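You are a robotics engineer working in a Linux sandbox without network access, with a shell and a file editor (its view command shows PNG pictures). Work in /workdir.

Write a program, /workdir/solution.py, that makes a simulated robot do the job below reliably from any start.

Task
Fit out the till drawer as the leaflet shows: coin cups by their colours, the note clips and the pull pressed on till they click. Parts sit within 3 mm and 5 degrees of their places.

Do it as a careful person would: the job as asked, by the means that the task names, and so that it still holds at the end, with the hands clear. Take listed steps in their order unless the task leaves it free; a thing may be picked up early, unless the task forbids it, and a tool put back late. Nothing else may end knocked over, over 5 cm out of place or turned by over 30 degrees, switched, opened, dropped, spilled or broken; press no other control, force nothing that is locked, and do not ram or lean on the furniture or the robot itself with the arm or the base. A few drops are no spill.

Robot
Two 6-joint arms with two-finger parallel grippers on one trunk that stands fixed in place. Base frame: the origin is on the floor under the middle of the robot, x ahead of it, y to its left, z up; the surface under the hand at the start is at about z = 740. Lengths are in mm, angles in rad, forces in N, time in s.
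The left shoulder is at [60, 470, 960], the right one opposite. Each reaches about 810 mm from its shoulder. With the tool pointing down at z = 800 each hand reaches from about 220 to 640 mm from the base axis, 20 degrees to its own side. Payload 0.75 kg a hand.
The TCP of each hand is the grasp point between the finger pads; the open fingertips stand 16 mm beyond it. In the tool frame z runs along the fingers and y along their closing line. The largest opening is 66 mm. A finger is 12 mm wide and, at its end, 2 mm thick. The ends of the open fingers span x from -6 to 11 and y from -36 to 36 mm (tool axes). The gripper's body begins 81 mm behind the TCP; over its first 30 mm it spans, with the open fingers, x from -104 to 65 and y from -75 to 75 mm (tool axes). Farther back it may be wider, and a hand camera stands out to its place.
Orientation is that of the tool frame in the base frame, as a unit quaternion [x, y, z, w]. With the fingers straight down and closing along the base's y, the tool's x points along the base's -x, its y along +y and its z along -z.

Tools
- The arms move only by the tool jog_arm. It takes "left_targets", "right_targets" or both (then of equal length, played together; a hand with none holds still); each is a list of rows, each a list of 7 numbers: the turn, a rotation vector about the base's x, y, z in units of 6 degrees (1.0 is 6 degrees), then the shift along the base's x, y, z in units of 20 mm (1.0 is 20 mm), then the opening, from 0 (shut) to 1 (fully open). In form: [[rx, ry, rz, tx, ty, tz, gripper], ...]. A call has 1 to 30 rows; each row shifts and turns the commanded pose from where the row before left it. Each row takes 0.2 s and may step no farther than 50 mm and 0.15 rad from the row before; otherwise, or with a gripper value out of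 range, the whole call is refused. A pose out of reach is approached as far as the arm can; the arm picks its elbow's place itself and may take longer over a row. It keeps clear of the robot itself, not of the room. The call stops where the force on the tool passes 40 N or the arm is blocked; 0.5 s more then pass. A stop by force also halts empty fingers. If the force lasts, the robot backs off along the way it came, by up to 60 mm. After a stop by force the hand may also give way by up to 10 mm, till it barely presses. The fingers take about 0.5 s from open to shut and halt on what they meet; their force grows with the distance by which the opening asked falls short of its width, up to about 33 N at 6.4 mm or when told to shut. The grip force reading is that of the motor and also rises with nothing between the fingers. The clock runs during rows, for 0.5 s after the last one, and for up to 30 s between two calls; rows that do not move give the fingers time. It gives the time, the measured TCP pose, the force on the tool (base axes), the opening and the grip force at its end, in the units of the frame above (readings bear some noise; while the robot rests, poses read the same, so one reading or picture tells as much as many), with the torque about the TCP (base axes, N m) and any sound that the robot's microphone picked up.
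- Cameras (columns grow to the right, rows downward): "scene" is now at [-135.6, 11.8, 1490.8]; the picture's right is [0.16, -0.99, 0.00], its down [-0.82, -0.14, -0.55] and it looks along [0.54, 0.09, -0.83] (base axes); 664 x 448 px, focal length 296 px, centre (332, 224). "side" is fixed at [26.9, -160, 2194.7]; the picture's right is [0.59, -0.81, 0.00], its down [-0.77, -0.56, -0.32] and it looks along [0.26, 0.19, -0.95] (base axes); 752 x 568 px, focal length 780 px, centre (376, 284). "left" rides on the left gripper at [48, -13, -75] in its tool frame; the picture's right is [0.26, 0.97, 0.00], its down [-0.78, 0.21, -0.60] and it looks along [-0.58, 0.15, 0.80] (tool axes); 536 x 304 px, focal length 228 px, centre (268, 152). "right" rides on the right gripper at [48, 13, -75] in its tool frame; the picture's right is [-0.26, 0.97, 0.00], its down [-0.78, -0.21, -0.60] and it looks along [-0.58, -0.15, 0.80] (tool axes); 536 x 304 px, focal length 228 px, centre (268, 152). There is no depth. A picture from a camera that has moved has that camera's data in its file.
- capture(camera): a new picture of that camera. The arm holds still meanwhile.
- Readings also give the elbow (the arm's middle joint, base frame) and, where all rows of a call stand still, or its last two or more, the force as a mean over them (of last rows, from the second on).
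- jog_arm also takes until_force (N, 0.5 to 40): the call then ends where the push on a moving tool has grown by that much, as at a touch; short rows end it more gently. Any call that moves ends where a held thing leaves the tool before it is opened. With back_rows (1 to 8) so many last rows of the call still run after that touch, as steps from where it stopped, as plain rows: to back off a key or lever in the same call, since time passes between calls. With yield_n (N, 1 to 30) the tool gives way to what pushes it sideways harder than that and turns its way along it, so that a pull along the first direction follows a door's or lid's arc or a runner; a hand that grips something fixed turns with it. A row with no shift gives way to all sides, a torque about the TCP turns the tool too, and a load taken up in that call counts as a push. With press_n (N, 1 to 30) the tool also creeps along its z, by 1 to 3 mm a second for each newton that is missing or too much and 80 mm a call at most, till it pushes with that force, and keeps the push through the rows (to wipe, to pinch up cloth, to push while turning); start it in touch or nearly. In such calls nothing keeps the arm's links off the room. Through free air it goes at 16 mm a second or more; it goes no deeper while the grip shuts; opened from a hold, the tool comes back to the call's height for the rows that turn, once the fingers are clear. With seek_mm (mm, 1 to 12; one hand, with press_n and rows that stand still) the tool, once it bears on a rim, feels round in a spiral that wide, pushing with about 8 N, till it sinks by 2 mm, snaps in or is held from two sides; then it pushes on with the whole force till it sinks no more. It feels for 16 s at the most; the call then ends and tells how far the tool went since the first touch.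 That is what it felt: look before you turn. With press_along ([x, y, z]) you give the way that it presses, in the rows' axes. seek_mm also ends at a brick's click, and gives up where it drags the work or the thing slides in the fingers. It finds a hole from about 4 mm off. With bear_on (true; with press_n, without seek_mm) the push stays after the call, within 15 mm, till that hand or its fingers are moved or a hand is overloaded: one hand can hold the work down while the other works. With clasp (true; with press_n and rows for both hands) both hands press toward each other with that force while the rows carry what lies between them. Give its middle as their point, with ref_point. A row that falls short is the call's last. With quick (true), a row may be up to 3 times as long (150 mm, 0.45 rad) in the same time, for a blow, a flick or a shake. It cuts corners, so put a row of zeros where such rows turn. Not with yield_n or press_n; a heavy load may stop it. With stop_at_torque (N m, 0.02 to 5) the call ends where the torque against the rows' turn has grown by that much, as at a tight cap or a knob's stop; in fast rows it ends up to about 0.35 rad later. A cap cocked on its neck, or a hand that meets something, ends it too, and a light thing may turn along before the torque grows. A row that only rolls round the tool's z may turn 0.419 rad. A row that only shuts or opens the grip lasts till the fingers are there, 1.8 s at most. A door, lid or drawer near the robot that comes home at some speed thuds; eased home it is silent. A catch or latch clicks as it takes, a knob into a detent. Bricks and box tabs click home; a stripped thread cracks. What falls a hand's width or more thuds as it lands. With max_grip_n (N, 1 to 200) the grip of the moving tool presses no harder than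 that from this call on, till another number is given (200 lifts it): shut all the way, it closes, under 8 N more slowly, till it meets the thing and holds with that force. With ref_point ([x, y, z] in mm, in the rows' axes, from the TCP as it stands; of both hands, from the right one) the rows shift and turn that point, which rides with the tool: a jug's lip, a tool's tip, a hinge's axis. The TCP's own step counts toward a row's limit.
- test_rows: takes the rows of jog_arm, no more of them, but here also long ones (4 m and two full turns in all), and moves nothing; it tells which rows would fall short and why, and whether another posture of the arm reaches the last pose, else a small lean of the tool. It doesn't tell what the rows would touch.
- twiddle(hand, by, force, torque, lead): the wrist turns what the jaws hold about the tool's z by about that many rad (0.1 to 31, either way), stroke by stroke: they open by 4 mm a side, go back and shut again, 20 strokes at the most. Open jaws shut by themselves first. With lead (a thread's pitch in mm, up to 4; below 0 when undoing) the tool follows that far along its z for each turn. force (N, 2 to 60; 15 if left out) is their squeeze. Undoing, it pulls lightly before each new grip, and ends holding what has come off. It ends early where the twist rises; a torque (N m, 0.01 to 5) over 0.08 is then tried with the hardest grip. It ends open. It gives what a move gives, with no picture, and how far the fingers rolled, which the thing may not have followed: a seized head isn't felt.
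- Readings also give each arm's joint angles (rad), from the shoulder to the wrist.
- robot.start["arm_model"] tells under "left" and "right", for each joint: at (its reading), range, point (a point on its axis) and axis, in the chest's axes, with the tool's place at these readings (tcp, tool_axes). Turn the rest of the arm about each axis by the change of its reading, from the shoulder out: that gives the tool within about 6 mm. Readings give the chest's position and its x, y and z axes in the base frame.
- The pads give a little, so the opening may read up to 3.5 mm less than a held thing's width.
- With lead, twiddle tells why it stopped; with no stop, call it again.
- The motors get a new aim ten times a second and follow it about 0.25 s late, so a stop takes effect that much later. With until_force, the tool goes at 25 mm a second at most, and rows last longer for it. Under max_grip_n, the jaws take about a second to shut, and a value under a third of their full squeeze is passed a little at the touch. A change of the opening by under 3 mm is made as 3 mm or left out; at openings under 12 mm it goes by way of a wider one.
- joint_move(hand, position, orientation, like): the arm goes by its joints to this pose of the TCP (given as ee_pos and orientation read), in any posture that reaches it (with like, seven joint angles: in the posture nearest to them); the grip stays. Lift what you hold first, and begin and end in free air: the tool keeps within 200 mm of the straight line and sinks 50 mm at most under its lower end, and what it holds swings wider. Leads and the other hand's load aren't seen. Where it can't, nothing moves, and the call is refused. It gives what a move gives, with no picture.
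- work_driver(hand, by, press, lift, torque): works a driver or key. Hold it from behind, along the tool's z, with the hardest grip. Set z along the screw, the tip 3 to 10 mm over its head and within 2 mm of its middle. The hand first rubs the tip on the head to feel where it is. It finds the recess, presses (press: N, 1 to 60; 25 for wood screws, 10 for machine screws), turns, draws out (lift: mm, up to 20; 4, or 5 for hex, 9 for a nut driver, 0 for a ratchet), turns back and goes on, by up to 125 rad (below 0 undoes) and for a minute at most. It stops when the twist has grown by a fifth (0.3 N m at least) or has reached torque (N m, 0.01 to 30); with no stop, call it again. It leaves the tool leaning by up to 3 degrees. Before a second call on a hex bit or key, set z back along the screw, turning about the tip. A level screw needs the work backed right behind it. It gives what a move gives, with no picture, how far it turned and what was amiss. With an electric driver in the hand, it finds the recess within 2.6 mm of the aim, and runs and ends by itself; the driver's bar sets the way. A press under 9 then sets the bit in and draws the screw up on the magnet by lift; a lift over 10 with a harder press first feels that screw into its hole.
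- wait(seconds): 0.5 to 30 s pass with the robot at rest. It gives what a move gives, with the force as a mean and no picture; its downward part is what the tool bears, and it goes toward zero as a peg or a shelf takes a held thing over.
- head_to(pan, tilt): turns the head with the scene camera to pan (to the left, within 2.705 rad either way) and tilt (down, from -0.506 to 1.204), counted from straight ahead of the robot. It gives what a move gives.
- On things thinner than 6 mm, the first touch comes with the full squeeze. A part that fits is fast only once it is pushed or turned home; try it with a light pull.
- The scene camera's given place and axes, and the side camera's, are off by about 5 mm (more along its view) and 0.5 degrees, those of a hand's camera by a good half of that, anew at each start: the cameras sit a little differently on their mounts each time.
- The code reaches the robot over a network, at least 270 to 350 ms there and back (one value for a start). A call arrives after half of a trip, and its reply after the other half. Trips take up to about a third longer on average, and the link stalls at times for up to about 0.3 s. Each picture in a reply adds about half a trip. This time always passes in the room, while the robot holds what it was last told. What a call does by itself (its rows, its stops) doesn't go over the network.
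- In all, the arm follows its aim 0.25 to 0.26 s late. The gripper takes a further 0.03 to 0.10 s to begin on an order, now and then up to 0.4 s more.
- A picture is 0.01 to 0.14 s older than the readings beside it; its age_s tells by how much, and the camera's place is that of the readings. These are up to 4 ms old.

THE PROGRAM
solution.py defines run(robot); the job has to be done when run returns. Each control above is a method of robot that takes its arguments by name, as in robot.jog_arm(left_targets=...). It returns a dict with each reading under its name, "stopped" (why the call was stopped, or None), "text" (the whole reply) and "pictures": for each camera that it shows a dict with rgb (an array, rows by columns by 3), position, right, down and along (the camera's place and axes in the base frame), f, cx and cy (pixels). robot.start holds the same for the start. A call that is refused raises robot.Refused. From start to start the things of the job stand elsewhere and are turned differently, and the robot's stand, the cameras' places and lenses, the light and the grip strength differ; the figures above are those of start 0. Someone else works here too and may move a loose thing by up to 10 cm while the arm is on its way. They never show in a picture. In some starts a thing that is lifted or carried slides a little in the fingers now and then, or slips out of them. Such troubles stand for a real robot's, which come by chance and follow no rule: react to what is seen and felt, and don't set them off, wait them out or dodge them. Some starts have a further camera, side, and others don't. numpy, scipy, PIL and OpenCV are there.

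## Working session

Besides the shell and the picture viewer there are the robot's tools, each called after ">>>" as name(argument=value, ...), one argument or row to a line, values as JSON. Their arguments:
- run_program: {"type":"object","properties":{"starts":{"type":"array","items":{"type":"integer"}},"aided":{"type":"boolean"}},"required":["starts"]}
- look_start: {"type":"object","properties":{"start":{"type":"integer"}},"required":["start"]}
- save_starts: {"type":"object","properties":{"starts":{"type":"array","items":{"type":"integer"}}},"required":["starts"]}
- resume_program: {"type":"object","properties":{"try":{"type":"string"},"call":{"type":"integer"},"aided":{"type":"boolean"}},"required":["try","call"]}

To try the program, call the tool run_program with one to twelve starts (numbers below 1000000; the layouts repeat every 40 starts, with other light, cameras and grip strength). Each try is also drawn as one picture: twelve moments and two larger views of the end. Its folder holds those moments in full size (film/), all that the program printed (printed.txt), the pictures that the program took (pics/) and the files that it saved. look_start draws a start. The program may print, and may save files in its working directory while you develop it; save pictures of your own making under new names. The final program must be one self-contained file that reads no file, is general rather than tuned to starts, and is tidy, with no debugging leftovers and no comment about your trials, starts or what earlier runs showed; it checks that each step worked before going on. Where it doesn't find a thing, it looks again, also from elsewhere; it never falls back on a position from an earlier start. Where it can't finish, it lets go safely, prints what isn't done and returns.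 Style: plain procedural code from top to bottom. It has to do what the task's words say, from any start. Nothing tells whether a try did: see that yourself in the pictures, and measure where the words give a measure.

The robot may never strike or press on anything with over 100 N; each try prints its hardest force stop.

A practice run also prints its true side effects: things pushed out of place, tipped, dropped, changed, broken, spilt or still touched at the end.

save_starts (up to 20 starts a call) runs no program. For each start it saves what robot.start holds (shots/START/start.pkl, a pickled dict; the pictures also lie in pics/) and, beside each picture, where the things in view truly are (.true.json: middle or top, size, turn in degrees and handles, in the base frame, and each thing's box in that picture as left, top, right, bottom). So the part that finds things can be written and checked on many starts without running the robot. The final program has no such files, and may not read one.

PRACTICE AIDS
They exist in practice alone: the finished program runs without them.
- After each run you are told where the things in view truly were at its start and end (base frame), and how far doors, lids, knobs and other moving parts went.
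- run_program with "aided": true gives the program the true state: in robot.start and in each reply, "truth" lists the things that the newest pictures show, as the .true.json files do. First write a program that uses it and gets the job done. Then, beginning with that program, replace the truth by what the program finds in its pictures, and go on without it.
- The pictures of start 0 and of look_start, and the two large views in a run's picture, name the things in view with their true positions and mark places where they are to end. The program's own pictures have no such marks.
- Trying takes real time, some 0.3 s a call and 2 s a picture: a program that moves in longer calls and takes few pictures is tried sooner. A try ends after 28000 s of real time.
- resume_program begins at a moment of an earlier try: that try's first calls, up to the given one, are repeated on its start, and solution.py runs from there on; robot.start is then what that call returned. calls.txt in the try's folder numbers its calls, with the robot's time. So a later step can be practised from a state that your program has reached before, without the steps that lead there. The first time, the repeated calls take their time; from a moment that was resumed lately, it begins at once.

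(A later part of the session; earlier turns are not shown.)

```bash
cd /workdir && ls && wc -l src/*.py && ls runs 2>/dev/null | tail -5; tail -30 solution.py
```

```text
dev
ortho.py
pics
runs
shots
solution.py
src
start0
survey.py
v
    20 src/01_head.py
    87 src/02_geom.py
   104 src/03_solid.py
    89 src/04_shapes.py
   125 src/05_state.py
   162 src/06_edges.py
   208 src/07_find.py
    95 src/08_reach.py
   187 src/09_move.py
   252 src/10_look.py
    97 src/11_kinds.py
   118 src/12_plan.py
   193 src/13_handle.py
   161 src/14_box.py
   270 src/15_seat.py
   134 src/16_job.py
  2302 total
034_start86
034_start87
034_start90
034_start95
034_start96
        if not c: out.append(t['name'] + ' MISSING'); continue
        d = [apply(pose(n), n.shape.middle) - t['centre'] for n in c]; k = np.argmin(norm(d, axis=1))
        out.append('%s%s %.0f' % (t['name'].split()[-1][0], '' if certainty(c[k]) > 3 else '?', norm(d[k])))
    print('SURVEY t=%.0f' % DEV.t, ' '.join(out), 'unknown:', [n.name for n in world.fixtures + world.parts if not known(n)])
def dev_state():
    return ' '.join('%d%s' % (p.number, '' if p.done else '!') for p in world.places if p.number in CFG.get('steps', range(19)))
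def run(robot):
    global print
    robot = dev_robot(robot); say = print; times = []
    print = lambda *a, **k: say(*a, **k) if 'file' in k or 'SURVEY' in str(a[0]) else None
    try:
        if not dev_resume(robot):
            set_up(robot)
            if not any(try_to(survey) for _ in range(3)): return
            dev_step(-2)
            any(try_to(bring_box, world.places) for _ in range(3))
        for k, place in enumerate(world.places):
            if not place.done and dev_step(k):
                try: place.done = any(try_to(advance, place, attempt // 5) for attempt in range(30))
                except DevStop:
                    DEV.begun = DEV.t; try_to(recover)
                except Exception:
                    dev_note('CRASH', traceback.format_exc()); say('CRASH', traceback.format_exc()[-300:]); try_to(recover)
                times.append('%d%s:%.0f' % (k, '' if place.done else '!!', DEV.t))
                if not place.done and (CFG.get('halt') or sum('!' in t for t in times) >= CFG.get('fails', 3)): break
        dev_step(-1)
        any(try_to(rest_arms) for _ in range(3))
        snap(world.scene); dev_done(world.scene)
    except DevStop: pass
    finally: say(' '.join(times))
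```

```bash
cd /workdir && cat src/15_seat.py src/16_job.py
```

```text
# ---------------------------------------------------------------- seating a part

def way_in(place):
    return pose(world.box)[:3, :3] @ unit(place.way + place.slant)


def aim_doubt(part, place):
    """How unsure the part's place is against the box; along the way in, that counts less."""
    return corner_doubt(part, relation(part, world.box)[1], (np.eye(3) - .45 * np.outer(place.way, place.way)) @ place.M[:3, :3])


def misfit(part, place):
    """The frame, in the box's axes at the place, by which the part is off it."""
    frames = inv(shift(*place.M[:3, 3])) @ inv(pose(world.box)) @ pose(part) @ part.kind.alike
    frames[:, :3, :3] = frames[:, :3, :3] @ place.M[:3, :3].T
    return frames[np.trace(frames, 0, 1, 2).argmax()]


def miss(part, place):
    """How far the part's corners are from where they belong, in the box's axes."""
    corners = part.shape.corners.reshape(-1, 3) @ place.M[:3, :3].T
    return apply(misfit(part, place), corners) - corners


def height(part, place):
    """How far the part's proudest corner still has to go."""
    return -(miss(part, place) @ place.way).min()


def astray(part, place):
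    """How far the part's worst corner is out of line with its way in."""
    off = miss(part, place) - place.beyond
    return np.abs((off - (off @ place.way).mean() * place.slant) * (1 - np.abs(place.way))).max()


def watch(arm):
    """Looks at the held part with its own hand's camera, and with the other hand's if that has come to watch."""
    see_box(arm.camera, arm.held)
    if not other(arm).parked and other(arm).opening:
        look(other(arm).camera, arm.held)


def measure(arm, place, afresh):
    """Looks from more places, till it is well known how the held part lies over the box."""
    part, way = arm.held, way_in(place)
    watch(arm)
    for n in range(3):
        dev_note('doubt', aim_doubt(part, place))  # dev
        if aim_doubt(part, place) < .65 and part.seen and world.box.seen and (n or not afresh):
            break
        arm.sweep = [way * (place.kind.entry + 12), way * -30]
        try:
            inspect(part, world.box)
        finally:
            arm.sweep = ()


def tool_for(part, place, short):
    """The tool frame that puts the held part that far short of its place."""
    frames = pose(world.box) @ shift(*place.beyond - short * (place.way + place.slant)) @ place.M @ part.kind.alike
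    return frames[np.einsum('nij,ij->n', frames[:, :3, :3], pose(part)[:3, :3]).argmax()] @ inv(part.M)


def line_up(arm, place):
    """Brings the held part in line with its place, just short of it."""
    for n in range(7):
        settle(arm, tool_for(arm.held, place, place.kind.entry + 3), way_in(place), max(1 / (n + 1), .3))
        watch(arm) if n < 2 else see_box(arm.camera)
        dev_note('aim', miss(arm.held, place).min(0), miss(arm.held, place).max(0))  # dev
        if astray(arm.held, place) < .7 + .2 * n:
            break
    dev_truth('before')  # dev


def is_guided(arm, place):
    """Whether the held part has gone so far in that its place guides it."""
    part = arm.held
    loosen(part, spread_of((1, 0, 1), (0, 2, 0)), arm.M @ shift(*PAD))
    loosen(world.box, spread_of((1, 1 + 3 * place.way[Y], 0), (0, 0, .3)), pose(world.box))
    dev_note('pressed', height(part, place), DEV.last[arm.name + '_wrist_force'])  # dev
    watch(arm)
    dev_note('height', miss(part, place).min(0), miss(part, place).max(0))  # dev
    dev_truth('pressed')  # dev
    return height(part, place) < place.kind.guided or clicked(place)


def clicked(place):
    return place.kind.snaps and world.clicks > place.clicks


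def weave_in(arm, place):
    """Goes a little way in, slowly and weaving from side to side, so that each end of the part finds its way."""
    part, entry, steps = arm.held, place.kind.entry, np.arange(56)
    frames = between(tool_for(part, place, entry + 2), tool_for(part, place, entry - 6), len(steps))
    sideways = pose(world.box)[:3, :3].T[place.way == 0]
    frames[:, :3, 3] += 1.2 * np.minimum(1, steps[::-1, None] / 6) * np.sin(np.outer(steps, [1.05, .65])) @ sideways
    jog(arm, backward(arm.side, frames), 0)
    slide(arm, tool_for(part, place, entry - 9), 2.5, learning=0)


def squeeze(arm, place):
    """The hands push toward each other, harder and harder, till the held part clicks; then they ease off."""
    helper = other(arm)
    line = unit((helper.M - arm.M)[:2, 3])
    try:
        for step in (10, 4, 4, 4, 4):
            if not clicked(place) and max(norm(gap(forward(a.side, a.q), forward(a.side, a.aim))[:3]) for a in world.arms) < 55:
                send(bearing(arm, step * np.r_[line, -.15, 0, 0, 0]), bearing(helper, step * np.r_[-.9 * line, -.2, 0, 0, 0]))
                dev_note('MARK', 'F%.0f/%.0f' % (-arm.load[:2] @ line, helper.load[:2] @ line))  # dev
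        for force in (15, 20, 25, 30):
            if not clicked(place):
                send(standing(arm, 4), standing(helper, 4), press_n=force, clasp=True)
                dev_note('MARK', 'C%.0f/%.0f' % (-arm.load[:2] @ line, helper.load[:2] @ line))  # dev
    finally:
        for _ in range(3):
            send(*[bearing(a, .9 * a.load) for a in world.arms])
        dev_note('MARK', 'E%.0f/%.0f' % (norm(arm.load[:3]), norm(helper.load[:3])))  # dev
        for a in world.arms:
            start_anew(a)


def press_against_hand(arm, place):
    """Presses the held part home while the other hand holds the box. A part that does not click is drawn back out."""
    helper, part = other(arm), arm.held
    costs = holding_costs(helper, *bodies_of(arm))
    if costs.min() == np.inf:
        return False
    try:
        grip_box(helper, back_wall_grasps()[0][costs.argmin()], 10)
        squeeze(arm, place)
    except Trouble as trouble:
        complain(trouble)
    if arm.held and not clicked(place):
        slide(arm, shift(*-16 * way_in(place)) @ arm.M, 4, learning=0)
    release_box([helper] * (helper.opening < 66))
    if not arm.held:
        raise Trouble('the %s is lost' % part.name)
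    return is_guided(arm, place) and clicked(place)


def insert(arm, place):
    """Takes the lined-up part in. One that is caught at its entry would turn in the fingers, and so is not pressed."""
    kind, straight, place.clicks = place.kind, pose(world.box)[:3, :3] @ place.way, world.clicks
    weave_in(arm, place)
    if kind.guided > kind.entry - 9 and not is_guided(arm, place):
        return False
    if not kind.push:
        return not kind.snaps or clicked(place) or press_against_hand(arm, place)
    press(arm, way_in(place), min(kind.push, 12), kind.entry)
    guided = is_guided(arm, place)
    if not guided:
        press(arm, straight, min(kind.push, 12), 60, seek_mm=3)
        guided = is_guided(arm, place)
    if guided and kind.snaps and not clicked(place):
        press(arm, straight, kind.push, 10)
    press(arm, straight, 1, 0)
    return guided


def expect_in(place, part, proud):
    """Takes the part to be in the place, and to stand out of it by up to that much."""
    place.part = part
    home = pose(world.box) @ shift(*place.M[:3, 3]) @ inv(misfit(part, place)) @ shift(*-place.M[:3, 3]) @ inv(pose(world.box)) @ pose(part)
    put(part, world.box, shift(*-proud / 2 * way_in(place)) @ home, *seated_spread(place, max(proud / 2, 1)))


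def leave_in(arm, place):
    """Lets go of the part in its place, and looks at it from above."""
    part = arm.held
    let_go(arm, 5)
    expect_in(place, part, max(height(part, place), 0) if part.kind.push else 3)
    lift(arm, 12)
    lift(arm, HOVER - 12)
    set_fingers(arm, 66)
    see_box(arm.camera, part)


def draw_out(arm, place):
    """Takes the held part back out of its place. False if it sticks there, so that the box comes along."""
    part, entry = arm.held, place.kind.entry
    for _ in range(3):
        slide(arm, shift(*-way_in(place) * (entry + 12 + (miss(part, place) @ place.way).max())) @ arm.M, 8)
        is_guided(arm, place)
        if (miss(part, place) @ place.way).max() < -entry - 2:
            return True
    return False


def seat(arm, place, turn):
    """Brings the held part over its place and tries till it goes in."""
    part, entry = arm.held, place.kind.entry
    park(other(arm))
    travel(arm, shift(z=max(HOVER + (entry + 14) * place.way[Z], 15)) @ goal_of(place, entry + 14) @ turn @ inv(part.M))
    check_held(arm)
    for attempt in range(6):
        slide(arm, tool_for(part, place, entry + 12), 8)
        measure(arm, place, attempt)
        line_up(arm, place)
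        if attempt and direct_costs(arm, place).min() == np.inf:
            break
        if insert(arm, place) or not draw_out(arm, place):
            return leave_in(arm, place)
        part.leads = np.minimum(part.leads, 2)
    raise Trouble('the %s does not go in' % part.name)


def poke(place):
    """Presses with shut fingertips where the part stands proudest."""
    part, choices = place.part, []
    leans = [spin(Z, turn) @ spin(X, a) @ spin(Y, np.pi + b) @ shift(*-TIP)
             for turn in (0, np.pi) for a in (-.3, 0, .3) for b in (-.4, -.2, 0, .2, .4)]
    M = shift(*place.M[:3, 3]) @ misfit(part, place) @ place.M @ shift(*-place.M[:3, :3].T @ place.M[:3, 3])
    for point, yaw in part.kind.pokes:
        frames = shift(*apply(M, np.array(point))) @ spin(Z, yaw + twist_of(place.M)[5]) @ leans
        for arm in world.arms:
            costs = stance_cost(arm, shift(z=5) @ pose(world.box) @ frames, 0, bodies_on_table()) - apply(M, np.array(point))[Z]
            choices.append((costs.min() + arm.parked, arm, frames[costs.argmin()]))
    cost, arm, frame = min(choices, key=lambda choice: choice[0])
    if cost == np.inf:
        raise Trouble('the %s cannot be pressed' % part.name)
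    park(other(arm))
    travel(arm, shift(z=40) @ pose(world.box) @ frame)
    see_box(arm.camera)
    set_fingers(arm, 0)
    slide(arm, shift(z=6) @ pose(world.box) @ frame)
    settle(arm, shift(z=4) @ pose(world.box) @ frame, -np.eye(3)[Z], 1)
    press(arm, -np.eye(3)[Z], max(part.kind.push, 6) + 2, height(part, place) + 20)
    press(arm, -np.eye(3)[Z], 1, 0)
    lift(arm)
    set_fingers(arm, 66)
    expect_in(place, part, max(height(part, place), 0))
    see_box(arm.camera, part)


def pinch(place):
    """Squeezes the pull against the front."""
    grasps = np.array([shift(x, FRONT_SLOT - 12, FLOOR + 26) @ spin(Y, np.pi + lean) @ spin(Z, turn) @ shift(*-PAD)
                       for x in (-13, 13) for lean in (-.5, -.25, 0, .25, .5) for turn in (0, np.pi)])
    costs = np.array([stance_cost(arm, pose(world.box) @ grasps, 50, bodies_on_table()) for arm in world.arms])
    if costs.min() == np.inf:
        raise Trouble('the pull cannot be pressed')
    side, index = np.unravel_index((costs + rng.random(costs.shape)).argmin(), costs.shape)
    arm = world.arms[side]
    park(other(arm))
    grip_box(arm, grasps[index], 37)
    send(standing(arm, 4))
    release_box([arm])
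    expect_in(place, place.part, 0)
    see_box(arm.camera, place.part)


def finish(place):
    """Checks the part in its place and presses it home where it is not. False if it has to come out again."""
    part = place.part
    for n in range(4):
        if not clicked(place) and (not part.seen or height(part, place) > 1.8 + 2 * part.kind.snaps):
            loosen(part, *seated_spread(place, 2))
            if not any([inspect(part), inspect(part)]):
                lose(part)
                break
        dev_note('RESULT', part.name, part.seen, clicked(place), miss(part, place).min(0), miss(part, place).max(0))  # dev
        dev_truth('after')  # dev
        if clicked(place) or not part.kind.snaps and height(part, place) < 1.8 + .4 * n:
            return True
        if n == 3 or np.ptp(miss(part, place) @ place.way) > 20:
            put(part, None, pose(part), spread_of(1.5, 1))
            break
        pinch(place) if place.way[Y] else poke(place)
    place.part = None
    return False
# ---------------------------------------------------------------- the job

def set_up(robot):
    vars(world).update(robot=robot, clicks=0, begun=False, overhang=0, unsought=False, last_trouble=None)
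    world.upper_arm = solid([block(-30, 85, -35, 35, -20, 330)], 'black', 14)
    world.forearm = solid([block(-30, 30, -35, 35, -30, 320)], 'black', 10)
    world.arms = [add_arm('left', 1, robot.start), add_arm('right', -1, robot.start)]
    world.box_room = solid([block(-175, 175, -170, 140, 0, 60)], 'birch', 40)
    add_node('platform', None, np.eye(4), spread_of(0, 0), solid([block(-300, PLATFORM, -650, 650, 700, 835)], 'black', 40))
    world.kinds = make_kinds()
    world.places = list_places()
    world.box, *world.fixtures = (add_thing(world.kinds[name]) for name in ('box', 'leaflet', 'rack', 'rail'))
    world.parts = [add_thing(place.kind) for place in world.places]
    for name in {part.name for part in world.parts}:
        study(world.kinds[name])
    for arm in world.arms:
        joint_move(arm, parking(arm))
        arm.parked = True
    robot.head_to(pan=.05, tilt=.93)
    world.scene = add_node('scene', None, np.eye(4), spread_of((5, 5, 8), .5))
    world.scene.M = camera_frame(snap(world.scene))


def survey():
    """Finds the things, and learns the errors of joints and cameras from looks at the box."""
    outline_table(world.scene)
    detect(world.scene, [world.box, *world.fixtures])
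    detect(world.scene, [part for part in world.parts if part.kind.plain])
    if world.box.M is None:
        raise Trouble('the box was not found')
    for arm in world.arms:
        look(arm.camera)
        for distance in (280, 240, 200, 180, 180, 180):
            go_and_see(pose(world.box)[:3, 3] + [*rng.normal(size=2) * 30, 25], [world.box], [arm], distance, distance / 5)
            look(arm.camera, world.box)
        dev_note('offsets', arm.name, arm.offset / DEG, np.sqrt(np.diag(world.cov)[arm.slot]) / DEG)  # dev
    for fixture in world.fixtures[1:]:
        if known(fixture):
            camera = go_and_see(pose(fixture)[:3, 3], distance=240, margin=55)
            review(camera)
            detect(camera, world.parts)
    search(world.fixtures + world.parts)
    world.begun, world.overhang = True, 60
    dev_survey()  # dev
    return True


def recover():
    """Gets the hands up and away from whatever they were at."""
    for arm in world.arms:
        if arm.M[Z, Z] < -.4 and arm.M[Z, 3] < TABLE + 100:
            if not arm.held and arm.opening < arm.width:
                set_fingers(arm, arm.width + 10)
            lift(arm, TABLE + 125 - arm.M[Z, 3])


def try_to(step, *details):
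    """Takes a step and gives its outcome. Where there is trouble, it says so and gets the hands clear."""
    for action in (lambda: step(*details), recover, recover):
        try:
            return action()
        except Trouble as trouble:
            complain(trouble)


def fetch(place, whim):
    """Takes up a loose part that suits the place, once the box is in reach and clear of strays. Gives the arm that holds it, or None."""
    strays = [part for part in loose_parts() if in_box(apply(pose(part), part.shape.skin)).any()]
    parts = strays or [part for part in loose_parts() if part.kind is place.kind]
    if not parts:
        world.unsought = True
        raise Trouble('no %s is to be found' % place.kind.name)
    for part in parts:
        if part.misses > 1:
            part.misses = 0
            return nudge(part)
        if part.kind is not place.kind:
            return move_aside(part, [(world.box_room, pose(world.box))])
    if not strays and reach_costs(pose(world.box)[None], place, 0)[0] > 5 and place.box_tries <= whim:
        place.box_tries += bring_box(world.places[place.number:])
        return None
    part, arm, index, extra = best_pick(parts, onward_costs(place), whim)
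    if not take(part, arm, index, extra):
        return None
    if np.abs(miss(part, place)).max() < 10:
        slide(arm, shift(*-12 * way_in(place)) @ arm.M, 6)
    lift(arm)
    return arm


def advance(place, whim):
    """Does the next thing that brings a part nearer to the place. True once the part is home."""
    find_lost()
    if place.part is None:
        arm = next((arm for arm in world.arms if arm.held), None) or fetch(place, whim)
        if arm is None:
            return False
        part = arm.held
        if part.kind is not place.kind:
            return put_away(arm)
        costs = direct_costs(arm, place)
        dev_note('direct', costs)  # dev
        if change_grip(arm, place, costs.min() - 2):
            return False
        if costs.min() == np.inf:
            return put_away(arm)
        seat(arm, place, place.kind.alike[costs.argmin()])
    return finish(place)


def rest_arms():
    if known(world.box):
        empty_hands()
    for arm in world.arms:
        park(arm)
    return True


def do_job():
    if not any(try_to(survey) for _ in range(3)):
        return
    any(try_to(bring_box, world.places) for _ in range(3))
    for place in world.places:
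        place.done = any(try_to(advance, place, attempt // 5) for attempt in range(30))
        if not place.done:
            return


def run(robot):
    set_up(robot)
    do_job()
    any(try_to(rest_arms) for _ in range(3))
    left_over = [place.kind.name for place in world.places if not place.done]
    print('Not done: ' + ', '.join(left_over) if left_over else 'The till drawer is fitted out.')
```

>>> run_program(
  starts=[80,84,85,87,90,98,99,106],
  aided=true,
)

```text
start 80: the program ran to its end; ended at 376 s after 188 calls; force stops 0; side effects: none; picture: runs/035_start80/film.png
truly, at the start (base frame, mm): till drawer box middle [541.0, -10.0, 767.0], turned -89.0 degrees; long divider middle [445.0, -248.0, 757.0], turned -5.0 degrees; long divider middle [441.0, -286.0, 757.0], turned -5.0 degrees; short divider middle [438.0, -324.0, 757.0], turned -5.0 degrees; short divider middle [434.0, -362.0, 757.0], turned -5.0 degrees; short divider middle [430.0, -400.0, 757.0], turned -5.0 degrees; oak front middle [449.0, -205.0, 767.0], turned 175.0 degrees; coin cup middle [412.0, 365.0, 760.0], turned -59.0 degrees; coin cup middle [412.0, 497.0, 760.0], turned 122.0 degrees; coin cup middle [333.0, 151.0, 760.0], turned -86.0 degrees; coin cup middle [351.0, 301.0, 760.0], turned -64.0 degrees; coin cup middle [493.0, 420.0, 760.0], turned -150.0 degrees; coin cup middle [331.0, 374.0, 760.0], turned 58.0 degrees; coin cup middle [360.0, 232.0, 760.0], turned -104.0 degrees; coin cup middle [452.0, 216.0, 760.0], turned -107.0 degrees; brass pull middle [346.0, 53.0, 748.0], turned -91.0 degrees
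truly, at the end (base frame, mm): till drawer box middle [413.0, -1.0, 767.0], turned -91.0 degrees; long divider middle [445.0, -248.0, 757.0], turned -5.0 degrees; long divider middle [441.0, -286.0, 757.0], turned -5.0 degrees; short divider middle [438.0, -324.0, 757.0], turned -5.0 degrees; short divider middle [434.0, -362.0, 757.0], turned -5.0 degrees; short divider middle [430.0, -400.0, 757.0], turned -5.0 degrees; oak front middle [308.0, 1.0, 771.0], turned -91.0 degrees; coin cup middle [412.0, 365.0, 760.0], turned -59.0 degrees; coin cup middle [412.0, 497.0, 760.0], turned 122.0 degrees; coin cup middle [439.0, 291.0, 760.0], turned -103.0 degrees; coin cup middle [351.0, 301.0, 760.0], turned -64.0 degrees; coin cup middle [493.0, 420.0, 760.0], turned -150.0 degrees; coin cup middle [331.0, 374.0, 760.0], turned 58.0 degrees; coin cup middle [360.0, 232.0, 760.0], turned -104.0 degrees; coin cup middle [452.0, 216.0, 760.0], turned -107.0 degrees; brass pull middle [295.0, 1.0, 771.0], turned -91.0 degrees
SURVEY t=110 b 2 d 3 d 4 d? 3 d? 3 d? 4 f? 3 c? 1 c? 2 c 1 c 2 c 1 c? 2 c 0 c? 2 p 2 unknown: []
5:277 18:364

start 84: the program ran to its end; ended at 353 s after 174 calls; force stops 0; side effects: none; picture: runs/035_start84/film.png
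truly, at the start (base frame, mm): till drawer box middle [547.0, -42.0, 767.0], turned -92.0 degrees; long divider middle [513.0, -280.0, 757.0], turned -2.0 degrees; long divider middle [512.0, -318.0, 757.0], turned -2.0 degrees; short divider middle [510.0, -356.0, 757.0], turned -2.0 degrees; short divider middle [509.0, -394.0, 757.0], turned -2.0 degrees; short divider middle [508.0, -432.0, 757.0], turned -2.0 degrees; oak front middle [515.0, -237.0, 767.0], turned 178.0 degrees; coin cup middle [529.0, 330.0, 760.0], turned -1.0 degrees; coin cup middle [434.0, 523.0, 760.0], turned 153.0 degrees; coin cup middle [466.0, 194.0, 760.0], turned -179.0 degrees; coin cup middle [397.0, 278.0, 760.0], turned -18.0 degrees; coin cup middle [619.0, 493.0, 760.0], turned 9.0 degrees; coin cup middle [454.0, 441.0, 760.0], turned -34.0 degrees; coin cup middle [405.0, 164.0, 760.0], turned -97.0 degrees; coin cup middle [470.0, 265.0, 760.0], turned -104.0 degrees; brass pull middle [383.0, 45.0, 748.0], turned -91.0 degrees
truly, at the end (base frame, mm): till drawer box middle [450.0, -53.0, 767.0], turned -95.0 degrees; long divider middle [513.0, -280.0, 757.0], turned -2.0 degrees; long divider middle [512.0, -318.0, 757.0], turned -2.0 degrees; short divider middle [510.0, -356.0, 757.0], turned -2.0 degrees; short divider middle [509.0, -394.0, 757.0], turned -2.0 degrees; short divider middle [508.0, -432.0, 757.0], turned -2.0 degrees; oak front middle [346.0, -43.0, 771.0], turned -95.0 degrees; coin cup middle [529.0, 330.0, 760.0], turned -1.0 degrees; coin cup middle [434.0, 523.0, 760.0], turned 153.0 degrees; coin cup middle [466.0, 194.0, 760.0], turned -179.0 degrees; coin cup middle [397.0, 278.0, 760.0], turned -18.0 degrees; coin cup middle [619.0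, 493.0, 760.0], turned 9.0 degrees; coin cup middle [454.0, 441.0, 760.0], turned -34.0 degrees; coin cup middle [405.0, 164.0, 760.0], turned -97.0 degrees; coin cup middle [470.0, 265.0, 760.0], turned -104.0 degrees; brass pull middle [332.0, -42.0, 771.0], turned -95.0 degrees
SURVEY t=104 b 4 d 4 d 5 d? 6 d? 5 d? 4 f? 4 c 4 c 4 c 3 c 2 c 5 c 4 c 2 c 3 p 2 unknown: []
5:243 18:340

start 85: the program ran to its end; ended at 734 s after 399 calls; force stops 0; side effects: till front on the floor; till pull is still touched; picture: runs/035_start85/film.png
truly, at the start (base frame, mm): till drawer box middle [568.0, -48.0, 767.0], turned -87.0 degrees; long divider middle [518.0, -294.0, 757.0], turned 2.0 degrees; long divider middle [519.0, -332.0, 757.0], turned 2.0 degrees; short divider middle [521.0, -370.0, 757.0], turned 2.0 degrees; short divider middle [522.0, -408.0, 757.0], turned 2.0 degrees; short divider middle [524.0, -446.0, 757.0], turned 2.0 degrees; oak front middle [516.0, -251.0, 767.0], turned -178.0 degrees; coin cup middle [438.0, 345.0, 760.0], turned -108.0 degrees; coin cup middle [338.0, 367.0, 760.0], turned -64.0 degrees; coin cup middle [514.0, 148.0, 760.0], turned -85.0 degrees; coin cup middle [344.0, 235.0, 760.0], turned -120.0 degrees; coin cup middle [413.0, 423.0, 760.0], turned -54.0 degrees; coin cup middle [356.0, 297.0, 760.0], turned -96.0 degrees; coin cup middle [387.0, 140.0, 760.0], turned -69.0 degrees; coin cup middle [424.0, 230.0, 760.0], turned -106.0 degrees; brass pull middle [391.0, 29.0, 748.0], turned -94.0 degrees
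truly, at the end (base frame, mm): till drawer box middle [401.0, -73.0, 767.0], turned -86.0 degrees; long divider middle [518.0, -294.0, 757.0], turned 2.0 degrees; long divider middle [519.0, -332.0, 757.0], turned 2.0 degrees; short divider middle [521.0, -370.0, 757.0], turned 2.0 degrees; short divider middle [522.0, -408.0, 757.0], turned 2.0 degrees; short divider middle [524.0, -446.0, 757.0], turned 2.0 degrees; oak front middle [267.0, -37.0, 6.0], turned -78.0 degrees; coin cup middle [438.0, 345.0, 760.0], turned -108.0 degrees; coin cup middle [338.0, 367.0, 760.0], turned -64.0 degrees; coin cup middle [513.0, 387.0, 760.0], turned 23.0 degrees; coin cup middle [344.0, 235.0, 760.0], turned -120.0 degrees; coin cup middle [413.0, 423.0, 760.0], turned -54.0 degrees; coin cup middle [356.0, 297.0, 760.0], turned -96.0 degrees; coin cup middle [356.0, 459.0, 760.0], turned -46.0 degrees; coin cup middle [424.0, 230.0, 760.0], turned -106.0 degrees; brass pull middle [384.0, -20.0, 845.0], turned 99.0 degrees
SURVEY t=110 b 8 d 5 d 5 d? 4 d? 4 d? 3 f? 5 c 10 c 8 c 10 c 8 c? 9 c 8 c 9 c 9 p 9 unknown: []
5:328 18!!:734

start 87: the program ran to its end; ended at 385 s after 194 calls; force stops 0; side effects: none; picture: runs/035_start87/film.png
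truly, at the start (base frame, mm): till drawer box middle [570.0, 62.0, 767.0], turned -78.0 degrees; long divider middle [518.0, -198.0, 757.0], turned 5.0 degrees; long divider middle [521.0, -236.0, 757.0], turned 5.0 degrees; short divider middle [525.0, -274.0, 757.0], turned 5.0 degrees; short divider middle [529.0, -312.0, 757.0], turned 5.0 degrees; short divider middle [532.0, -349.0, 757.0], turned 5.0 degrees; oak front middle [514.0, -155.0, 767.0], turned -175.0 degrees; coin cup middle [421.0, 474.0, 760.0], turned 162.0 degrees; coin cup middle [331.0, 469.0, 760.0], turned 16.0 degrees; coin cup middle [417.0, 257.0, 760.0], turned -86.0 degrees; coin cup middle [338.0, 324.0, 760.0], turned -90.0 degrees; coin cup middle [342.0, 566.0, 760.0], turned 32.0 degrees; coin cup middle [324.0, 396.0, 760.0], turned -84.0 degrees; coin cup middle [332.0, 229.0, 760.0], turned -84.0 degrees; coin cup middle [419.0, 370.0, 760.0], turned -105.0 degrees; brass pull middle [367.0, 27.0, 748.0], turned -52.0 degrees
truly, at the end (base frame, mm): till drawer box middle [441.0, 44.0, 767.0], turned -81.0 degrees; long divider middle [518.0, -198.0, 757.0], turned 5.0 degrees; long divider middle [521.0, -236.0, 757.0], turned 5.0 degrees; short divider middle [525.0, -274.0, 757.0], turned 5.0 degrees; short divider middle [529.0, -312.0, 757.0], turned 5.0 degrees; short divider middle [532.0, -349.0, 757.0], turned 5.0 degrees; oak front middle [337.0, 28.0, 771.0], turned -81.0 degrees; coin cup middle [421.0, 474.0, 760.0], turned 162.0 degrees; coin cup middle [331.0, 469.0, 760.0], turned 16.0 degrees; coin cup middle [417.0, 257.0, 760.0], turned -86.0 degrees; coin cup middle [338.0, 324.0, 760.0], turned -90.0 degrees; coin cup middle [342.0, 566.0,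 760.0], turned 32.0 degrees; coin cup middle [324.0, 396.0, 760.0], turned -84.0 degrees; coin cup middle [332.0, 229.0, 760.0], turned -84.0 degrees; coin cup middle [419.0, 370.0, 760.0], turned -105.0 degrees; brass pull middle [324.0, 26.0, 771.0], turned 99.0 degrees
SURVEY t=107 b 8 d 7 d 8 d? 6 d? 7 d? 8 f? 8 c 11 c? 10 c 9 c 9 c? 11 c? 9 c 8 c 10 p 6 unknown: []
5:250 18:373

start 90: the program ran to its end; ended at 294 s after 146 calls; force stops 0; side effects: none; picture: runs/035_start90/film.png
truly, at the start (base frame, mm): till drawer box middle [481.0, -107.0, 767.0], turned -16.0 degrees; long divider middle [390.0, -330.0, 757.0], turned -5.0 degrees; long divider middle [386.0, -368.0, 757.0], turned -5.0 degrees; short divider middle [383.0, -406.0, 757.0], turned -5.0 degrees; short divider middle [395.0, -445.0, 757.0], turned -5.0 degrees; short divider middle [376.0, -481.0, 757.0], turned -5.0 degrees; oak front middle [394.0, -287.0, 767.0], turned 175.0 degrees; coin cup middle [392.0, 320.0, 760.0], turned -120.0 degrees; coin cup middle [320.0, 463.0, 760.0], turned 90.0 degrees; coin cup middle [454.0, 95.0, 760.0], turned 17.0 degrees; coin cup middle [383.0, 112.0, 760.0], turned -122.0 degrees; coin cup middle [396.0, 425.0, 760.0], turned 75.0 degrees; coin cup middle [308.0, 223.0, 760.0], turned -64.0 degrees; coin cup middle [282.0, 132.0, 760.0], turned -134.0 degrees; coin cup middle [424.0, 208.0, 760.0], turned -112.0 degrees; brass pull middle [274.0, 30.0, 748.0], turned -76.0 degrees
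truly, at the end (base frame, mm): till drawer box middle [440.0, -81.0, 767.0], turned -24.0 degrees; long divider middle [390.0, -330.0, 757.0], turned -5.0 degrees; long divider middle [386.0, -368.0, 757.0], turned -5.0 degrees; short divider middle [383.0, -406.0, 757.0], turned -5.0 degrees; short divider middle [395.0, -445.0, 757.0], turned -5.0 degrees; short divider middle [376.0, -481.0, 757.0], turned -5.0 degrees; oak front middle [398.0, -177.0, 771.0], turned -24.0 degrees; coin cup middle [392.0, 320.0, 760.0], turned -120.0 degrees; coin cup middle [320.0, 463.0, 760.0], turned 90.0 degrees; coin cup middle [454.0, 95.0, 760.0], turned 17.0 degrees; coin cup middle [383.0, 112.0, 760.0], turned -122.0 degrees; coin cup middle [396.0, 425.0, 760.0], turned 75.0 degrees; coin cup middle [308.0, 223.0, 760.0], turned -64.0 degrees; coin cup middle [282.0, 132.0, 760.0], turned -134.0 degrees; coin cup middle [424.0, 208.0, 760.0], turned -112.0 degrees; brass pull middle [392.0, -189.0, 771.0], turned -24.0 degrees
SURVEY t=92 b 2 d 2 d 1 d? 10 d? 1 d? 2 f 2 c? 2 c? 1 c 2 c 2 c? 2 c 2 c 94 c 2 p 2 unknown: []
5:195 18:281

start 98: the program ran to its end; ended at 623 s after 318 calls; force stops 1, the hardest at 40 N; side effects: none; picture: runs/035_start98/film.png
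truly, at the start (base frame, mm): till drawer box middle [457.0, -137.0, 767.0], turned 169.0 degrees; long divider middle [375.0, -381.0, 757.0], turned -6.0 degrees; long divider middle [386.0, -420.0, 757.0], turned -5.0 degrees; short divider middle [368.0, -456.0, 757.0], turned -6.0 degrees; short divider middle [364.0, -494.0, 757.0], turned -6.0 degrees; short divider middle [361.0, -532.0, 757.0], turned -6.0 degrees; oak front middle [421.0, -290.0, 763.0], turned 174.0 degrees; coin cup middle [416.0, 218.0, 760.0], turned -104.0 degrees; coin cup middle [320.0, 341.0, 760.0], turned -127.0 degrees; coin cup middle [395.0, 58.0, 760.0], turned 6.0 degrees; coin cup middle [276.0, 152.0, 760.0], turned -82.0 degrees; coin cup middle [480.0, 359.0, 760.0], turned 171.0 degrees; coin cup middle [293.0, 244.0, 760.0], turned -155.0 degrees; coin cup middle [320.0, 55.0, 760.0], turned 94.0 degrees; coin cup middle [371.0, 157.0, 760.0], turned -99.0 degrees; brass pull middle [245.0, -63.0, 748.0], turned -92.0 degrees
truly, at the end (base frame, mm): till drawer box middle [430.0, -115.0, 767.0], turned 175.0 degrees; long divider middle [375.0, -381.0, 757.0], turned -6.0 degrees; long divider middle [386.0, -420.0, 757.0], turned -5.0 degrees; short divider middle [368.0, -456.0, 757.0], turned -6.0 degrees; short divider middle [364.0, -494.0, 757.0], turned -6.0 degrees; short divider middle [361.0, -532.0, 757.0], turned -6.0 degrees; oak front middle [439.0, -11.0, 771.0], turned 175.0 degrees; coin cup middle [416.0, 218.0, 760.0], turned -104.0 degrees; coin cup middle [320.0, 341.0, 760.0], turned -127.0 degrees; coin cup middle [383.0, 59.0, 760.0], turned -7.0 degrees; coin cup middle [276.0, 152.0, 760.0], turned -82.0 degrees; coin cup middle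 [480.0, 359.0, 760.0], turned 171.0 degrees; coin cup middle [293.0, 244.0, 760.0], turned -155.0 degrees; coin cup middle [320.0, 55.0, 760.0], turned 94.0 degrees; coin cup middle [371.0, 157.0, 760.0], turned -99.0 degrees; brass pull middle [474.0, 282.0, 748.0], turned -167.0 degrees
SURVEY t=97 b 0 d 1 d 1 d? 1 d? 3 d? 2 f? 1 c 2 c? 2 c 2 c 2 c 2 c 2 c 2 c 2 p 1 unknown: []
5:215 18!!:619

start 99: the program ran to its end; ended at 434 s after 224 calls; force stops 0; side effects: none; picture: runs/035_start99/film.png
truly, at the start (base frame, mm): till drawer box middle [558.0, 57.0, 767.0], turned -86.0 degrees; long divider middle [534.0, -227.0, 757.0], turned 4.0 degrees; long divider middle [536.0, -265.0, 757.0], turned 4.0 degrees; short divider middle [539.0, -303.0, 757.0], turned 4.0 degrees; short divider middle [541.0, -341.0, 757.0], turned 4.0 degrees; short divider middle [544.0, -379.0, 757.0], turned 4.0 degrees; oak front middle [639.0, -129.0, 763.0], turned 180.0 degrees; coin cup middle [460.0, 381.0, 760.0], turned 60.0 degrees; coin cup middle [354.0, 507.0, 760.0], turned 18.0 degrees; coin cup middle [446.0, 236.0, 760.0], turned -85.0 degrees; coin cup middle [340.0, 274.0, 760.0], turned -12.0 degrees; coin cup middle [442.0, 530.0, 760.0], turned 162.0 degrees; coin cup middle [374.0, 423.0, 760.0], turned 128.0 degrees; coin cup middle [378.0, 176.0, 760.0], turned -42.0 degrees; coin cup middle [411.0, 302.0, 760.0], turned 47.0 degrees; brass pull middle [409.0, 38.0, 748.0], turned -87.0 degrees
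truly, at the end (base frame, mm): till drawer box middle [443.0, 69.0, 767.0], turned -87.0 degrees; long divider middle [534.0, -227.0, 757.0], turned 4.0 degrees; long divider middle [536.0, -265.0, 757.0], turned 4.0 degrees; short divider middle [539.0, -303.0, 757.0], turned 4.0 degrees; short divider middle [541.0, -341.0, 757.0], turned 4.0 degrees; short divider middle [544.0, -379.0, 757.0], turned 4.0 degrees; oak front middle [338.0, 63.0, 771.0], turned -87.0 degrees; coin cup middle [460.0, 381.0, 760.0], turned 60.0 degrees; coin cup middle [354.0, 507.0, 760.0], turned 18.0 degrees; coin cup middle [584.0, 413.0, 756.0], turned 22.0 degrees; coin cup middle [340.0, 274.0, 760.0], turned -12.0 degrees; coin cup middle [442.0, 530.0, 760.0], turned 162.0 degrees; coin cup middle [374.0, 423.0, 760.0], turned 128.0 degrees; coin cup middle [330.0, 348.0, 760.0], turned -80.0 degrees; coin cup middle [411.0, 302.0, 760.0], turned 47.0 degrees; brass pull middle [325.0, 62.0, 771.0], turned 93.0 degrees
SURVEY t=100 b 6 d 3 d 4 d? 4 d? 4 d? 4 f 3 c 7 c? 6 c 5 c 6 c 7 c 6 c 6 c 5 p 6 unknown: []
5:306 18:422

start 106: the program ran to its end; ended at 449 s after 240 calls; force stops 0; side effects: none; picture: runs/035_start106/film.png
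truly, at the start (base frame, mm): till drawer box middle [529.0, 10.0, 767.0], turned 5.0 degrees; long divider middle [460.0, -272.0, 757.0], turned 0.0 degrees; long divider middle [463.0, -310.0, 757.0], turned 0.0 degrees; short divider middle [460.0, -348.0, 757.0], turned 0.0 degrees; short divider middle [460.0, -386.0, 757.0], turned 0.0 degrees; short divider middle [460.0, -424.0, 757.0], turned 0.0 degrees; oak front middle [497.0, -177.0, 763.0], turned 177.0 degrees; coin cup middle [444.0, 350.0, 760.0], turned -152.0 degrees; coin cup middle [303.0, 454.0, 760.0], turned 117.0 degrees; coin cup middle [420.0, 206.0, 760.0], turned -105.0 degrees; coin cup middle [319.0, 260.0, 760.0], turned -95.0 degrees; coin cup middle [401.0, 421.0, 760.0], turned 62.0 degrees; coin cup middle [357.0, 321.0, 760.0], turned -100.0 degrees; coin cup middle [339.0, 203.0, 760.0], turned -77.0 degrees; coin cup middle [427.0, 274.0, 760.0], turned 97.0 degrees; brass pull middle [318.0, -57.0, 748.0], turned -108.0 degrees
truly, at the end (base frame, mm): till drawer box middle [467.0, 22.0, 767.0], turned -11.0 degrees; long divider middle [460.0, -272.0, 757.0], turned 0.0 degrees; long divider middle [463.0, -310.0, 757.0], turned 0.0 degrees; short divider middle [460.0, -348.0, 757.0], turned 0.0 degrees; short divider middle [460.0, -386.0, 757.0], turned 0.0 degrees; short divider middle [460.0, -424.0, 757.0], turned 0.0 degrees; oak front middle [448.0, -81.0, 771.0], turned -11.0 degrees; coin cup middle [444.0, 350.0, 760.0], turned -152.0 degrees; coin cup middle [303.0, 454.0, 760.0], turned 117.0 degrees; coin cup middle [420.0, 206.0, 760.0], turned -105.0 degrees; coin cup middle [319.0, 260.0, 760.0], turned -95.0 degrees; coin cup middle [401.0, 421.0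, 760.0], turned 62.0 degrees; coin cup middle [357.0, 321.0, 760.0], turned -100.0 degrees; coin cup middle [339.0, 203.0, 760.0], turned -77.0 degrees; coin cup middle [427.0, 274.0, 760.0], turned 97.0 degrees; brass pull middle [446.0, -94.0, 771.0], turned -11.0 degrees
SURVEY t=89 b 3 d 2 d 2 d? 2 d? 3 d? 3 f? 38 c 1 c? 1 c 2 c 1 c 1 c 0 c 0 c 0 p 2 unknown: []
5:320 18:436
```

```bash
cd /workdir/dev && python3 st.py 035 | cut -c1-420; cat tr.sh
```

```text
106 -2 @44 R10 SLID3
106 5 @74 R12 a4 27/45 49/71 a3 31/42 51/65 a2 35/35 -1/1 R(-1/0)
106 18 @171 R10 [180]!a part slipped out of the! R10 a2 0/0 F17/6 *snap F16/14 E3/9 1/2 R(1/1)
106 -1 @235
80 -2 @48 L49 L10 SLID1
80 5 @93 R12 a1 34/37 -3/2 R(-0/1)
80 18 @135 L10 a2 -1/-1 F12/6 F16/5 F20/12 C24/9 *snap C26/27 E4/7 -1/1 R(0/1)
80 -1 @183
84 -2 @45 L10 SLID1
84 5 @75 R12 a3 35/39 -2/1 R(1/1)
84 18 @116 L10 a3 -2/-1 F11/-0 F14/8 C22/25 C24/26 *snap C26/28 E6/3 -0/1 R(1/1)
84 -1 @169
85 -2 @46 L49 L49 L16.4 L10 SLID2
85 5 @119 R12 a2 35/37 -14/-8 R(-3/-0)
85 18 @168 L10 R10 a3 1/1 [220]!the fingers did not close on! -13/-12 -69/-65 a2 -0/-0 F9/4 F-3/0 F8/4 F-2/5 F4/5 C12/11 *thud, thud C4/9 C-4/7 C0/6 E6/6 69/73 -25/-21 a1 -0/0 [298]!the fingers did not close on! -16/-15 -20/-20 a2 1/1 [332]!the fingers did not close on! -13/-13 -20/-19 a3 1/1 [368]!the fingers did not close on! -13/-13 -21/-20 a4
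85 -1 @398 [398]!no free spot for the pull!
87 -2 @50 L10 SLID4
87 5 @81 R12 a4 35/39 -3/1 R(1/1)
87 18 @124 L10 R10 a3 -1/-1 F10/2 F13/3 F20/13 *snap C25/23 E6/4 -0/1 R(0/1)
87 -1 @189
90 -2 @42 SLID1
90 5 @57 R12 a3 38/40 -1/1 R(1/2)
90 18 @94 R10 a2 -1/-0 F15/12 *snap F17/15 E2/2 1/1 R(0/1)
90 -1 @141
98 -2 @42 SLID2
98 5 @57 R12 a5 38/38 -2/1 R(1/1)
98 18 @104 L10 L10 a1 -2/-1 F18/9 F18/14 C28/19 C32/23 C-5/1 C22/17 E9/3 -23/-16 -27/-20 a3 -5/-4 F10/7 F11/13 C28/21 C31/23 C32/30 C30/33 E4/1 -26/-22 -30/-25 a3 [228]!the pull does not go in! SLID2 L10 a4 -7/-6 -20/-19 a2 [306]!the pull does not go in!
98 -1 @316
99 -2 @46 L49 L49 [83]!the fingers met something on the! L10 SLID3
99 5 @115 R12 a5 35/37 -0/1 R(-0/1)
99 18 @158 L10 R10 a3 -2/-2 F11/1 *snap F18/6 E3/6 -1/-0 R(0/1)
99 -1 @219
#!/bin/bash
# tr.sh RUN from to
awk -v a=${2:-0} -v b=${3:-99999} '$1>=a && $1<=b' /workdir/runs/$1*/trace.txt | grep -v "fit \|finds\|detect\|way round\|truth\|offsets" | sed 's/np.int64//g; s/np.float64//g' | cut -c1-${4:-150}
```

```bash
cd /workdir/dev && ./tr.sh 035_start85 140 275 170
```

```text
141 284 doubt 1.68
147 292 aim [-0.71 -1.32 48.37] [-0.61 -0.77 48.86]
151 296 aim [ 0.23  0.11 48.25] [ 0.54  0.75 50.08]
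154 312 pressed 36.27 [-0.6, 0.1, 0.4]
157 312 height [ 1.11  0.   34.98] [ 1.44  0.74 36.84]
158 319 pressed -10.33 [0.5, 1.0, 12.2]
161 319 height [ -0.57   1.16 -13.59] [ 0.46  4.05 -8.07]
168 328 RESULT front True False [ 0.09 -0.49 -2.7 ] [ 0.56  0.47 -0.02]
168 328 STEP 18 pull cpu 21 real 339
168 328 pick cost 11.36 ['pull', 'left'] [(23), 13]
177 347 closed left pull 10.0 9.3
178 349 direct [inf inf]
178 349 change 10.65 12.98
187 366 closed right pull 10.0 9.3
190 373 direct [ inf 4.11]
190 373 change 17.86 inf
194 383 doubt 1.67
196 388 doubt 1.66
198 391 doubt 1.65
203 403 aim [  5.06 -11.45  -2.55] [  5.31 -11.28  -1.34]
206 406 aim [ -2.09 -11.05   0.09] [ -1.92 -10.74   0.68]
208 410 aim [ -0.08 -11.02  -0.36] [  0.12 -10.57  -0.13]
211 425 pressed -0.96 [-4.8, -8.1, 0.6]
213 425 height [-2.57  1.03 -0.53] [-2.37  1.32  0.34]
220 442 box grip left 10 0.0
220 442 TROUBLE the fingers did not close on the box as they should
223 446 pressed 12.85 [5.4, 7.4, -3.8]
225 446 height [ -1.91 -12.62  -3.66] [ -1.54 -12.14  -2.26]
226 449 pressed 17.56 [4.6, 7.9, -4.1]
228 449 height [ -5.3  -68.74  -6.49] [ -3.79 -65.36  -5.32]
231 452 doubt 0.93
233 456 doubt 0.82
235 462 doubt 0.69
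240 469 aim [ -1.41 -11.48  -0.36] [ -1.38 -11.36  -0.15]
243 473 aim [  0.23 -10.15  -0.2 ] [ 0.5  -9.49 -0.16]
246 488 pressed 0.23 [-6.2, -10.3, 0.1]
248 488 height [-0.21 -0.36 -1.64] [-0.02 -0.11 -0.96]
253 497 box grip left 10 9.9
254 498 MARK F9/4
255 500 MARK F-3/0
256 502 MARK F8/4
257 504 MARK F-2/5
258 506 MARK F4/5
259 508 MARK C12/11
260 509   reply jog_arm None {'right hand out of reach, approached as far as the arm can': 'row 3 (row 3: joint 2 at its end (1 is at the shoulder); short by 0.0 mm and 0
260 509 MARK C4/9
261 510   reply jog_arm None {'right hand out of reach, approached as far as the arm can': 'row 1 (row 1: joint 2 at its end (1 is at the shoulder); short by 0.0 mm and 0
261 510 MARK C-4/7
262 511   reply jog_arm None {'right hand out of reach, approached as far as the arm can': 'row 1 (row 1: joint 2 at its end (1 is at the shoulder); short by 0.0 mm and 0
262 511 MARK C0/6
265 517 MARK E6/6
268 522 pressed -68.9 [0.9, 1.0, 6.7]
271 522 height [-7.4  68.9   8.73] [-5.13 73.43 18.15]
272 527 pressed 25.05 [4.9, 8.4, -3.0]
274 527 height [-12.23 -25.1   15.06] [ -9.89 -20.55  24.99]
```

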